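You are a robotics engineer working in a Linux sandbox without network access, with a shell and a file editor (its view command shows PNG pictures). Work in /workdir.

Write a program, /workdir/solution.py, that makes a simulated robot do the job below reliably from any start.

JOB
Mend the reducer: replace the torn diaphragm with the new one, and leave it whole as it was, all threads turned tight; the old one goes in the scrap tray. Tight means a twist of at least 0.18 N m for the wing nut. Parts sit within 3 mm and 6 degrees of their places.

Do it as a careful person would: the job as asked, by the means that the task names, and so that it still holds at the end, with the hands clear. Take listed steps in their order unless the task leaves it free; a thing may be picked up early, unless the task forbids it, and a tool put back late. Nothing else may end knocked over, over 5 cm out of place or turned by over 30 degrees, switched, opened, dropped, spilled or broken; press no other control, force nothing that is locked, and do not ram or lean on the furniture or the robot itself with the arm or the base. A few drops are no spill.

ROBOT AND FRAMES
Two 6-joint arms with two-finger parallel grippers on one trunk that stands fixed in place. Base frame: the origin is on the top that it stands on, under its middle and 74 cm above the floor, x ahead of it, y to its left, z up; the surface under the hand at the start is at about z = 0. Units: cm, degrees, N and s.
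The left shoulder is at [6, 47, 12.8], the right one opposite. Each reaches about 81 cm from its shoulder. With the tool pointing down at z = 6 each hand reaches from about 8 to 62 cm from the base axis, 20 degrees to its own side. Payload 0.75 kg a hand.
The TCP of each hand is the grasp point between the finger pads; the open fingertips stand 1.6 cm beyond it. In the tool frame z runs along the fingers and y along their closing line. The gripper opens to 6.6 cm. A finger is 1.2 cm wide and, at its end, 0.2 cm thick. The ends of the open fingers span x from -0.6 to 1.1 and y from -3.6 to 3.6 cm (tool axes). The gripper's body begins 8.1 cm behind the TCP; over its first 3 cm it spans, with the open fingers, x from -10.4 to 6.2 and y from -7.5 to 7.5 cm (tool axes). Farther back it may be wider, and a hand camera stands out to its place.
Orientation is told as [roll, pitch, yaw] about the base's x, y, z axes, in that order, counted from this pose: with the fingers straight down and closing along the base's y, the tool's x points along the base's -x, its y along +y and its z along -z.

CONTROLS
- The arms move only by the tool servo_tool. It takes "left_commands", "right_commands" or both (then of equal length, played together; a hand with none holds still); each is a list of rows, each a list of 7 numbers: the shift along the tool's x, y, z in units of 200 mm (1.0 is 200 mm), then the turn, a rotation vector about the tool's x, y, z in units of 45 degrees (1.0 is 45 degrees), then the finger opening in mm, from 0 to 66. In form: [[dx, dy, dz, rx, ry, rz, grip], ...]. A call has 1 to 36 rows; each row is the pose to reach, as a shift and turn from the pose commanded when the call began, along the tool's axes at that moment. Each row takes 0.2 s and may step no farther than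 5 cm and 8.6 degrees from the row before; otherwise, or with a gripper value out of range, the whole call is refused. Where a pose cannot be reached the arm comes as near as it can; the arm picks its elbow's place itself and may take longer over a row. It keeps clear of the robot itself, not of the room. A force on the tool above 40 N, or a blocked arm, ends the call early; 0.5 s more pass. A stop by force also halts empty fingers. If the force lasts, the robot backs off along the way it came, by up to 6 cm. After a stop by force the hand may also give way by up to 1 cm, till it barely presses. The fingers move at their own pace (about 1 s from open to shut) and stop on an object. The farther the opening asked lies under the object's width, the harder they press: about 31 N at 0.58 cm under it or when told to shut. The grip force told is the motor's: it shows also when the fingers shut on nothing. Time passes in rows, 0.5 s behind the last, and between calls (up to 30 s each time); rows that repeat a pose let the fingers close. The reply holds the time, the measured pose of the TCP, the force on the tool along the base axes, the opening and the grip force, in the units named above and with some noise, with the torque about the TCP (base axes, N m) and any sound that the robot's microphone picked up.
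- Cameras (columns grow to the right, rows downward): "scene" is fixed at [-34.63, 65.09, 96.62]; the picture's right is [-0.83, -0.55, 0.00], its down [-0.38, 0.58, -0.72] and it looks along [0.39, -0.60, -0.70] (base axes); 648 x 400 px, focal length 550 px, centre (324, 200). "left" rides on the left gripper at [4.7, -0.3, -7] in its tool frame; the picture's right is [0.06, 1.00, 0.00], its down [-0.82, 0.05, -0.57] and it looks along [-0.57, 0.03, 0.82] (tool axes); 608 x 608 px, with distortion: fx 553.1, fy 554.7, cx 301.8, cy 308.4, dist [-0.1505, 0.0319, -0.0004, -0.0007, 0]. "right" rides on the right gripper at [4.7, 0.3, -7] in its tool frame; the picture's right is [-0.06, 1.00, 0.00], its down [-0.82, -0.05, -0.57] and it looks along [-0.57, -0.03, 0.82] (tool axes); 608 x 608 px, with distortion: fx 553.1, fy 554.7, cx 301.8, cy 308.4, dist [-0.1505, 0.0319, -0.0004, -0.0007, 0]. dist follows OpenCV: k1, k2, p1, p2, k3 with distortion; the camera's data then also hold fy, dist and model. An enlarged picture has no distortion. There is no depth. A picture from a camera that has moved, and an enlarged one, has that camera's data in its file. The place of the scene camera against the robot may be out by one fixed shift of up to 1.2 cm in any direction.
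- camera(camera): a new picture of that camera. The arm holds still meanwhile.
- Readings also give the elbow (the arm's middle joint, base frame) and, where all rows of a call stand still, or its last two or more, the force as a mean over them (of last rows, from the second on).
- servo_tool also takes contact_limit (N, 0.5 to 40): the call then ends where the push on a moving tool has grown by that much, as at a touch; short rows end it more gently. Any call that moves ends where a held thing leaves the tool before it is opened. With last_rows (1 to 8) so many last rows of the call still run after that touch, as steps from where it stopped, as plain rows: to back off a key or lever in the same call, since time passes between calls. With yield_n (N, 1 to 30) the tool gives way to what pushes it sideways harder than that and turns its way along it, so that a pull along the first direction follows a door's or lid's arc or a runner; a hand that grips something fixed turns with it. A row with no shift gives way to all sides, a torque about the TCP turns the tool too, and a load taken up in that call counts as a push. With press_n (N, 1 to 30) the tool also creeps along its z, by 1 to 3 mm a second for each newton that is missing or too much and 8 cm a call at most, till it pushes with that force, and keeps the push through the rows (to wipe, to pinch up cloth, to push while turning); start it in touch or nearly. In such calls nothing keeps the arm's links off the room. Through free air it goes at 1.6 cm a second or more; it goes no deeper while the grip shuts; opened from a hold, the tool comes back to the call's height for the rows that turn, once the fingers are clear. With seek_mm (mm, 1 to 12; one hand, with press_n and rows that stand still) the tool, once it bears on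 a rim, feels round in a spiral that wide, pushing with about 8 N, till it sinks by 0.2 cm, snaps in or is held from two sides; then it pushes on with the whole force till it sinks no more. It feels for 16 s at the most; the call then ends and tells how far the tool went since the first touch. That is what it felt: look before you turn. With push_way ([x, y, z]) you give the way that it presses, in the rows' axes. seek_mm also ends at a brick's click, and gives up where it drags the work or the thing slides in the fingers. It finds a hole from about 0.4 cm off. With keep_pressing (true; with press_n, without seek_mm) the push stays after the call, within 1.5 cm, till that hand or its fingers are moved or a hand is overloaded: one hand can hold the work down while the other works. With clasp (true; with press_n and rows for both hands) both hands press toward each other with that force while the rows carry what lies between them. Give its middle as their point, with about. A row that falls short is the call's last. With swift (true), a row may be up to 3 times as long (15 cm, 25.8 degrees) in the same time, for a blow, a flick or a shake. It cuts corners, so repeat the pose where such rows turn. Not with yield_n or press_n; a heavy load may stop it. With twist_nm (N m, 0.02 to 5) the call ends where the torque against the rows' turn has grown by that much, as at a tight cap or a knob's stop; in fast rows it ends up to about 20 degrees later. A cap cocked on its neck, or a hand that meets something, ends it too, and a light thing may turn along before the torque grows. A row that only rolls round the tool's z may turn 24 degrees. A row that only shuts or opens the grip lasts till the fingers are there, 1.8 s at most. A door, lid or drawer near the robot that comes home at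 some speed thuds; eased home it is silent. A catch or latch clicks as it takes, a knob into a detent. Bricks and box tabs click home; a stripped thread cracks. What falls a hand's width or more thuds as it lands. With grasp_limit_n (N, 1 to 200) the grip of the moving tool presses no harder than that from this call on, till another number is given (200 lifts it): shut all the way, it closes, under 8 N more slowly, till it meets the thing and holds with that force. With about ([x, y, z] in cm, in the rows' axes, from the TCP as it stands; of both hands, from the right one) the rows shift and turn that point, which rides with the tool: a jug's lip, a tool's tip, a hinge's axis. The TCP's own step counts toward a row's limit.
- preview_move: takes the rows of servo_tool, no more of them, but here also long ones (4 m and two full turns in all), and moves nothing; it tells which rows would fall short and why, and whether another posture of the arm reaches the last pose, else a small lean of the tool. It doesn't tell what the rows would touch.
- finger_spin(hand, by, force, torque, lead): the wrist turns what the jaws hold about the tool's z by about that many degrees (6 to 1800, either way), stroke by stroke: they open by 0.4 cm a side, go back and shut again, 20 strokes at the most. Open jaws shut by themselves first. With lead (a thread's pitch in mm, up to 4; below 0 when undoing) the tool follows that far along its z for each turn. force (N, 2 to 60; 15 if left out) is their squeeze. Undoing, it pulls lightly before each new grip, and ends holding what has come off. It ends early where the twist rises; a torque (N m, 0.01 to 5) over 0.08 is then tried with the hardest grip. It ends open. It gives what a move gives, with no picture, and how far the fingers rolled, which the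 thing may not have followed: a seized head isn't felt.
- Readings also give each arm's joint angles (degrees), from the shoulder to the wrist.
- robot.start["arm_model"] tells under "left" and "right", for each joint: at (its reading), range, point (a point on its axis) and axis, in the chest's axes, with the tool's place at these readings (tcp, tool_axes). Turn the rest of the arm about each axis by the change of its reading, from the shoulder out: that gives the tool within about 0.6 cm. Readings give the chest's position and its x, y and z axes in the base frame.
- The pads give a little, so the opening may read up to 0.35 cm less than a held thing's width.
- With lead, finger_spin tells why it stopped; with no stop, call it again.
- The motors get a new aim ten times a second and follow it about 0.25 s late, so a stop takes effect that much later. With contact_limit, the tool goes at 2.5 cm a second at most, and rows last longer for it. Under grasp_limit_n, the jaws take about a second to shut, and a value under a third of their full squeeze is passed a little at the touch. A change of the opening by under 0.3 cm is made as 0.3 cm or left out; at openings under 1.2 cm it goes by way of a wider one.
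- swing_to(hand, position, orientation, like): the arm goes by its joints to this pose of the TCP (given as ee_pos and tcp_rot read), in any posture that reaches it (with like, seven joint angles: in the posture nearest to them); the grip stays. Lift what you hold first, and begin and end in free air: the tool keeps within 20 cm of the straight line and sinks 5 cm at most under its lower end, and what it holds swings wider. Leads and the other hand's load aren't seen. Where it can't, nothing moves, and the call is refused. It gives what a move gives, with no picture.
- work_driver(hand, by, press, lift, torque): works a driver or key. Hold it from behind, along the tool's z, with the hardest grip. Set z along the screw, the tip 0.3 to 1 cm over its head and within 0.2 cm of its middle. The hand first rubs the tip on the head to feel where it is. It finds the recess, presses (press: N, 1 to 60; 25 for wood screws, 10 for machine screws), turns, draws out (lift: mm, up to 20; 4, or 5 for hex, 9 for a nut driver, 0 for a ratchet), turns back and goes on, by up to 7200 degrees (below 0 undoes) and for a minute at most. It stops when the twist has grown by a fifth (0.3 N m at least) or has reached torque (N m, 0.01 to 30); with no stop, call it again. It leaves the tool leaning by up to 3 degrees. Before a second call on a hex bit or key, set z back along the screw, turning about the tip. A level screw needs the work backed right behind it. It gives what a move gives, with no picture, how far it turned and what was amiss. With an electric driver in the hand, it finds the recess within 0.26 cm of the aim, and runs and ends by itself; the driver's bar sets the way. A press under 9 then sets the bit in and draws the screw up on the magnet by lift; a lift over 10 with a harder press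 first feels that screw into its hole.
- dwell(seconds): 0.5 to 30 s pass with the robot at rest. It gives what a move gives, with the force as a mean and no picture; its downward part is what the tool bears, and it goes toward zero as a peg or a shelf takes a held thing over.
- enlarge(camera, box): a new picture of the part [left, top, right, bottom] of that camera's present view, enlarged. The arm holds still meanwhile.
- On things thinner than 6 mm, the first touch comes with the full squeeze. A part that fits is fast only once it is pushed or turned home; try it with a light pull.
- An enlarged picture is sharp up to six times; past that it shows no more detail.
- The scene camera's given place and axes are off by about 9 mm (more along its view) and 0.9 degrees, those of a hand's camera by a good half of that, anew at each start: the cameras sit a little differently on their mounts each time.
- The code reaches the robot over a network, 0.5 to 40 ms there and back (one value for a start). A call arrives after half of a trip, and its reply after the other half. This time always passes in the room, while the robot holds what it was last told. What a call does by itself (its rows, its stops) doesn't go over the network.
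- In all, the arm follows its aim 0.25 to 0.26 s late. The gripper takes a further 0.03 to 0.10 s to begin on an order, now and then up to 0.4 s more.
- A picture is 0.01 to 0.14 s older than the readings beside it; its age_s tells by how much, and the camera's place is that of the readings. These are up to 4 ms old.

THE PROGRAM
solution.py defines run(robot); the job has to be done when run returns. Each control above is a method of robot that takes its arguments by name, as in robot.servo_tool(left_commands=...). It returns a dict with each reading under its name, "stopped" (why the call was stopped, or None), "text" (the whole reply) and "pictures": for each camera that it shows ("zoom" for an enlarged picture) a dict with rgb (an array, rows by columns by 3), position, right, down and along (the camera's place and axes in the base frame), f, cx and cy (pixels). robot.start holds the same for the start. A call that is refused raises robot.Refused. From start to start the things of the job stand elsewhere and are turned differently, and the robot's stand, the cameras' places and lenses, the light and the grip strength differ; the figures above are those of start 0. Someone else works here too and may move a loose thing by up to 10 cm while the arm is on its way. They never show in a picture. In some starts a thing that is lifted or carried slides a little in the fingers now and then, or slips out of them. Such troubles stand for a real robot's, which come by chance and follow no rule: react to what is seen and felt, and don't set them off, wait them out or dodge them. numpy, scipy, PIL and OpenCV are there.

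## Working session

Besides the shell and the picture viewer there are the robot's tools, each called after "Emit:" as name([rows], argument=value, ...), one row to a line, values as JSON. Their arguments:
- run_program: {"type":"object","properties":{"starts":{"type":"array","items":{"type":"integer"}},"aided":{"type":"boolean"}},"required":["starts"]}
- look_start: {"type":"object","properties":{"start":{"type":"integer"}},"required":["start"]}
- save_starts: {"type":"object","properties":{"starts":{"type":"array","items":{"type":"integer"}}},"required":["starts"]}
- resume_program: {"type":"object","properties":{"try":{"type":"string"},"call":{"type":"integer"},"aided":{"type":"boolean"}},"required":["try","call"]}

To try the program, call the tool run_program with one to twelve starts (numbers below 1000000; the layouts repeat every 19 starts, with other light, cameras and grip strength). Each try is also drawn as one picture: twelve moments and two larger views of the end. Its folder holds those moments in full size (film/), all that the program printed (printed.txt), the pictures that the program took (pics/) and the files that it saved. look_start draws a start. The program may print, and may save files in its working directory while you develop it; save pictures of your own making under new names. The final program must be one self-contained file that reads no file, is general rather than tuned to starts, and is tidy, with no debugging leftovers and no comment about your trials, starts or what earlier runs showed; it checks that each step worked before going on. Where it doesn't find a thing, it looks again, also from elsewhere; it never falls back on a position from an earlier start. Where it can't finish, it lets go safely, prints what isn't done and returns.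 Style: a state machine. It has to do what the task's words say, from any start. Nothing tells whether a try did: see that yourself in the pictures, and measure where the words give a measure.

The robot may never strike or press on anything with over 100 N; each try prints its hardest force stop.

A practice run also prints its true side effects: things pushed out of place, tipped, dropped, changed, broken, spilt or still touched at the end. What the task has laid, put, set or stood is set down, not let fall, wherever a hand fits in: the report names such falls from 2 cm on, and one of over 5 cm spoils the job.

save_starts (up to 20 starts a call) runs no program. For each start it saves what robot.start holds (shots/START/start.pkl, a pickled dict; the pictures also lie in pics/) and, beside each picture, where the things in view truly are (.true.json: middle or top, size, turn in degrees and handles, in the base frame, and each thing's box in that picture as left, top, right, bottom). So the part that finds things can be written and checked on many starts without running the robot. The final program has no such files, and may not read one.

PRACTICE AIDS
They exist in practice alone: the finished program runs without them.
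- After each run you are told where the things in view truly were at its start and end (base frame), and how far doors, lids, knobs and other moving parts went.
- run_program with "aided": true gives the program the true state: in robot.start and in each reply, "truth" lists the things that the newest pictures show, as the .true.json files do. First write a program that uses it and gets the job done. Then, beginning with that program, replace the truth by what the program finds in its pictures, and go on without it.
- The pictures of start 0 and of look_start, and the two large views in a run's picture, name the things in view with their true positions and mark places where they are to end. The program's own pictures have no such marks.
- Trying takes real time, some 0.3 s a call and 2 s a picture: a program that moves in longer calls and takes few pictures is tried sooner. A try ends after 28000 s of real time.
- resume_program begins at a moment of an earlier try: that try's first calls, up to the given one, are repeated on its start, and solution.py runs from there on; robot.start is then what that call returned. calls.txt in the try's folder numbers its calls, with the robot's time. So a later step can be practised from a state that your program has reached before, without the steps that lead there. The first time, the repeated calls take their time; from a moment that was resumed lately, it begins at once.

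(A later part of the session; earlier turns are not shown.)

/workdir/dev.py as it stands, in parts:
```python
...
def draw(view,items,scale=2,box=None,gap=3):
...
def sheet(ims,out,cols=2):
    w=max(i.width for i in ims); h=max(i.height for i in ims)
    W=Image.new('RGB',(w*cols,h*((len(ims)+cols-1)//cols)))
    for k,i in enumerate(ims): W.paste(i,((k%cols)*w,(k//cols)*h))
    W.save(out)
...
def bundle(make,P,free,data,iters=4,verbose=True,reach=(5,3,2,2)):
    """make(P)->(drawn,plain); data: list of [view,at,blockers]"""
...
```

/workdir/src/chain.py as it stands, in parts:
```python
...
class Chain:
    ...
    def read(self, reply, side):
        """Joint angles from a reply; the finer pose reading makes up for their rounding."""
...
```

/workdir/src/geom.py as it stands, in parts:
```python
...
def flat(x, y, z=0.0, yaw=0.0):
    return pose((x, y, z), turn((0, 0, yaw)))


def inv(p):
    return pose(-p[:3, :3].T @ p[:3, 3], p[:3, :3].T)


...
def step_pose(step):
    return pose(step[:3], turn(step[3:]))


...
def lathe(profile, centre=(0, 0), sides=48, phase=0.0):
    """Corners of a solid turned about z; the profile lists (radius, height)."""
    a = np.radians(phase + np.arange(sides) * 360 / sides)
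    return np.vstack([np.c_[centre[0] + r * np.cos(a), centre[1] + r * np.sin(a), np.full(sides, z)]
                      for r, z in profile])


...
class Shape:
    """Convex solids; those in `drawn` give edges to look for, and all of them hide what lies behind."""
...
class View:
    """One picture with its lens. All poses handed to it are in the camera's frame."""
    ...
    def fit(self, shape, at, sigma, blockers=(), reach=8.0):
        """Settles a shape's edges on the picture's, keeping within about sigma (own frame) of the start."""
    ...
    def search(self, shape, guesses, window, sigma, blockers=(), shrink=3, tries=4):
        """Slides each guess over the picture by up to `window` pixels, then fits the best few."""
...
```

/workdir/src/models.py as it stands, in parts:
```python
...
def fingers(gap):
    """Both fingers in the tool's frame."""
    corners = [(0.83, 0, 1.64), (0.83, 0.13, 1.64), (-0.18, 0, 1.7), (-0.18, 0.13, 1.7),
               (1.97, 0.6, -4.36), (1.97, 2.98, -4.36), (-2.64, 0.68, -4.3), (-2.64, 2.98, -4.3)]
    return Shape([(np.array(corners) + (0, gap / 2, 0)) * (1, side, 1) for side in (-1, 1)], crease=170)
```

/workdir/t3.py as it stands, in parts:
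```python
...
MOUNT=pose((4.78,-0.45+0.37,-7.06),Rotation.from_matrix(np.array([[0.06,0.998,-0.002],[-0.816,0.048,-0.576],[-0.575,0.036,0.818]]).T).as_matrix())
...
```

```bash
cd /workdir && head -28 runs/018_start0/printed.txt; cat > /tmp/a.py <<'EOF'
import re
L=open('/workdir/runs/018_start0/calls.txt').read().splitlines()
print('\n'.join(L[:3]))
EOF
python3 /tmp/a.py; ls runs/018_start0/
```

```text
left sight 0.6 813 [ 0.46 -0.32  0.07 -0.28 -1.81 -1.99]
left sight 0.61 934 [ 0.11  0.04 -0.05  0.37 -0.35 -0.02]
left sight 0.6 912 [-0.05 -0.11  0.03 -0.31 -0.1  -0.02]
left sight 0.61 927 [-0.02 -0.01 -0.01  0.03  0.11  0.03]
left sight 0.59 723 [ 0.04  0.04  0.05 -0.15  0.03  0.19]
errors [-0.68 -0.22  0.15  1.6   0.23  1.11 -0.03 -0.01  0.04  0.1  -0.31 -0.21  0.83 -0.06 -0.07] finger 0.8273964136390958 [ 0.    0.01 -0.    0.14 -0.97  0.05]
None
left sight 0.64 436 [-0.09  0.03 -0.04 -0.34  0.36 -0.08]
0.04714268733068483
clamp t 36.8 tool [14.49 10.56  7.63] yaw 90.0 tilt 0.1 q6 166 F [ 0.24 -2.61  0.91] T [0.25, 0.1, 0.03] gap 1.28 N 31.2 None
-0.02 -0.02 -0.03 -0.05 first t 40.8 tool [14.53 10.54  7.64] yaw 101.0 tilt 1.2 q6 175 F [-5.2  3.1  0.1] T [-0.25, -0.17, -0.02] gap 1.26 N 30.9 None
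1 stopped in row 10 (left hand): the held thing left the tool; the commanded pose is now the measured one
spun t 164.8 tool [14.46 10.57  8.23] yaw 99.0 tilt 0.1 q6 175 F [ 0.7 -3.4  1.5] T [0.05, -0.07, -0.02] gap 1.32 N 0.8 None
[([14.5, 10.6, 7.1], 125.0, 0, [6.2, 7.9]), ([14.5, -2.6, 6.5], -90.0, 0, [5.6, 7.3])]
hold t 168.2 tool [14.52 10.63  8.23] yaw 80.4 tilt 0.5 q6 156 F [1.05 1.57 0.07] T [-0.13, 0.02, 0.04] gap 1.2 N 30.9 None
lift t 170.3 tool [14.71 10.68 10.35] yaw 80.9 tilt 0.2 q6 156 F [-0.7 -2.3  0.2] T [0.23, -0.01, -0.05] gap 0.0 N 23.2 stopped in row 7 (left hand): the held thing left the tool; the commanded pose is now the measured one
[([14.5, 10.6, 7.0], 92.0, 0, [6.2, 7.9]), ([14.5, -2.6, 6.5], -90.0, 0, [5.6, 7.3])]
0.03516825344649188
down t 183.4 tool [ 3.95 18.03  1.74] yaw -94.0 tilt 0.5 q6 -1 F [0.1 0.  4.6] T [0.2, -0.04, 0.0] gap 0.0 N 23.0 None
[([14.5, 10.6, 7.0], 92.0, 0, [6.2, 7.9]), ([14.5, -2.6, 6.5], -90.0, 0, [5.6, 7.3])]
None
left sight 0.53 759 [-0.01  0.02 -0.02  0.12  0.03 -0.  ]
-0.16409731286307672
clamp t 206.1 tool [14.47 -2.7   7.65] yaw 90.0 tilt 0.7 q6 169 F [ 1.84 -4.21 -0.11] T [0.19, 0.01, 0.0] gap 1.28 N 31.3 None
-0.1 -0.14 -0.02 -0.08 first t 209.6 tool [14.5  -2.67  7.67] yaw 96.9 tilt 1.2 q6 175 F [-2.4  1.2 -0.1] T [-0.08, -0.19, 0.02] gap 1.28 N 31.8 None
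6 stopped in row 10 (left hand): the held thing left the tool; the commanded pose is now the measured one
spun t 333.7 tool [14.49 -2.61  8.51] yaw 95.5 tilt 0.2 q6 175 F [-1.2  2.7 -0.3] T [-0.08, -0.08, -0.02] gap 1.28 N 0.4 None
[([14.5, 10.6, 7.0], 92.0, 0, [6.2, 7.9]), ([14.5, -2.6, 7.1], 73.0, 0, [6.2, 8.0])]
1 3.4 s servo_tool
2 5.7 s servo_tool
3 8.8 s servo_tool
calls.txt
film
film.png
log.pkl
pics
printed.txt
solution.py
```

```bash
cd /workdir && python3 - <<'EOF'
import sys,pickle; sys.path.insert(0,'/workdir'); 
from dev import *
from models import *
import glob
L=pickle.load(open('runs/005_start12/log.pkl','rb'))
ims=[Image.fromarray(L[k]['pictures']['left']['rgb']) for k in ('d9','d10','d11','d12','d13')]
L=pickle.load(open('runs/018_start0/log.pkl','rb')); print([(i,e['name']) for i,e in enumerate(L)])
ims+=[Image.fromarray(L[k]['pic']['rgb']) for k in (0,1,9,12)]
sheet([i.resize((500,500)) for i in ims],'tmp/m.png',3)
EOF
```

```text
[(0, 'held0'), (1, 'held1'), (2, 'held2'), (3, 'cover'), (4, 'cover'), (5, 'cover'), (6, 'cover'), (7, 'cover'), (8, 'cover'), (9, 'old'), (10, 'old'), (11, 'old'), (12, 'old'), (13, 'old'), (14, 'old'), (15, 'dheld0'), (16, 'dheld1'), (17, 'dheld2'), (18, 'open'), (19, 'open'), (20, 'open'), (21, 'open'), (22, 'open'), (23, 'open'), (24, 'torn'), (25, 'torn'), (26, 'torn'), (27, 'torn')]
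```

View /workdir/tmp/m.png

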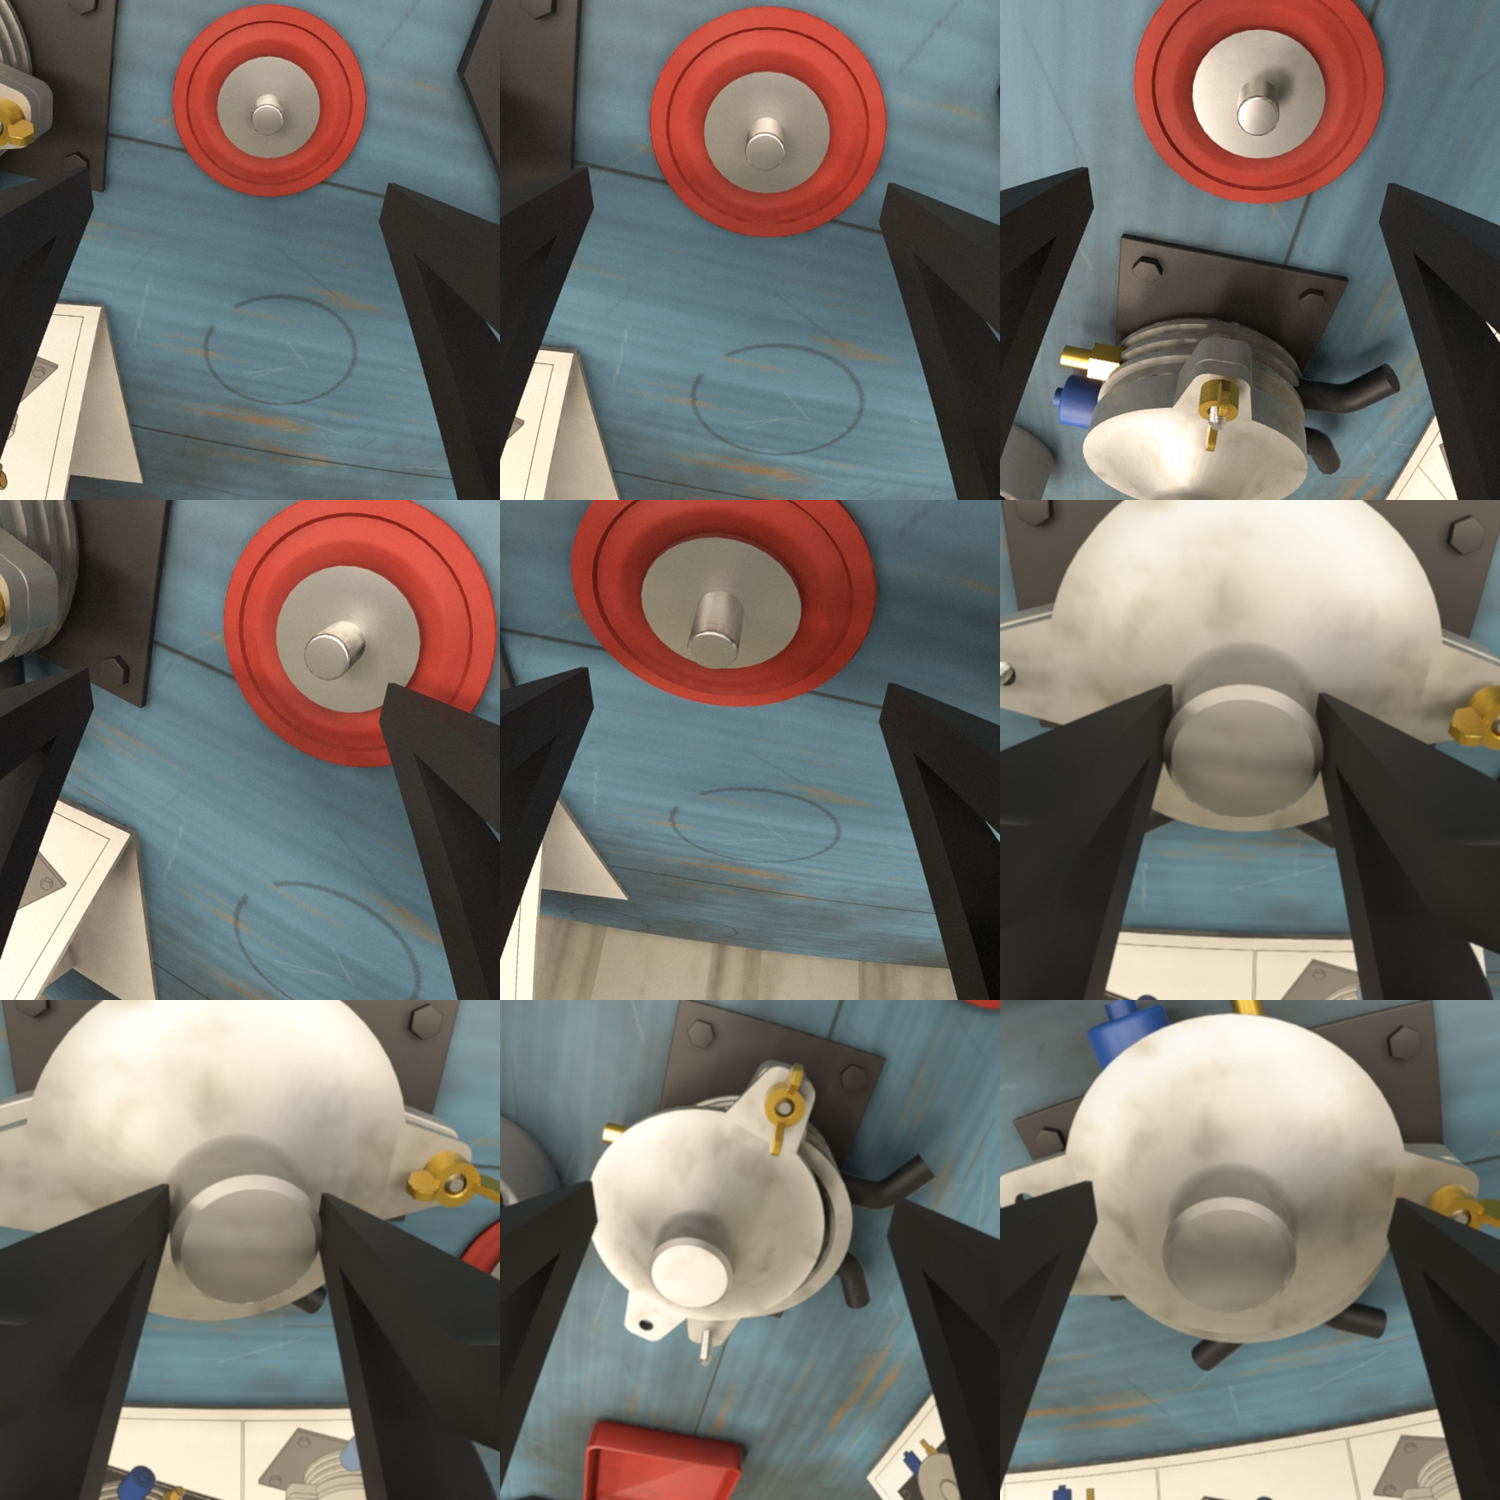

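```bash
cd /workdir && cat > t10.py <<'EOF'
from dev import *
from models import *
from t3 import MOUNT
np.set_printoptions(suppress=True,linewidth=200,precision=2)
L=pickle.load(open('runs/005_start12/log.pkl','rb'))
P=dict(h1=0.3,rp=2.15,h2=0.55,r=0.55,top=2.1,c=0.06)
def make(P):
    g=type('o',(),P)
    return [lathe([(4.2,0),(4.2,g.h1)],sides=64),lathe([(g.rp,g.h2-0.02),(g.rp,g.h2)]),lathe([(g.r,g.h2-.01),(g.r,g.top-g.c),(g.r-g.c,g.top)],sides=24)],[]
sh=Shape(*make(P)); data=[]; bl=[(fingers(6.6),inv(MOUNT@step_pose([.1,.15,-.4,0,0,0])))]
for k in ('d9','d10','d11','d12','d13'):
    v=View(L[k]['pictures']['left'])
    f=v.search(sh,[inv(v.told)@flat(13.7,29.5,dz) for dz in (-1.5,-1,-.5,0,.5,1,1.5)],150,[2,2,2,5,5,1],bl)
    print(k,f.score,f.count); data.append([v,f.at,bl])
P=bundle(make,P,['h1','rp','h2','r','c'],data)
sh=Shape(*make(P))
for d in data: print(d[0].fit(sh,d[1],[2,2,2,5,5,1],bl,3).score)
sheet([draw(v,[(sh,at)],1.6,(150,0,608,340)) for v,at,_ in data[1:]],'tmp/m.png',2)
EOF
python3 t10.py
```

```text
d9 0.6820796421126167 382
d10 0.6479417889017157 471
d11 0.6586197532796767 390
d12 0.5836243262618714 469
d13 0.41095474696711215 475
0 median 0.158 {'h1': 0.244, 'rp': 2.205, 'h2': 0.433, 'r': 0.584, 'c': 0.029}
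1 median 0.139 {'h1': 0.245, 'rp': 2.208, 'h2': 0.416, 'r': 0.603, 'c': 0.038}
2 median 0.127 {'h1': 0.248, 'rp': 2.209, 'h2': 0.412, 'r': 0.614, 'c': 0.049}
3 median 0.125 {'h1': 0.239, 'rp': 2.21, 'h2': 0.399, 'r': 0.621, 'c': 0.051}
0.9003187195662268
0.8965448505832296
0.8909921140272496
0.8881306295989988
0.7766762223262558
```

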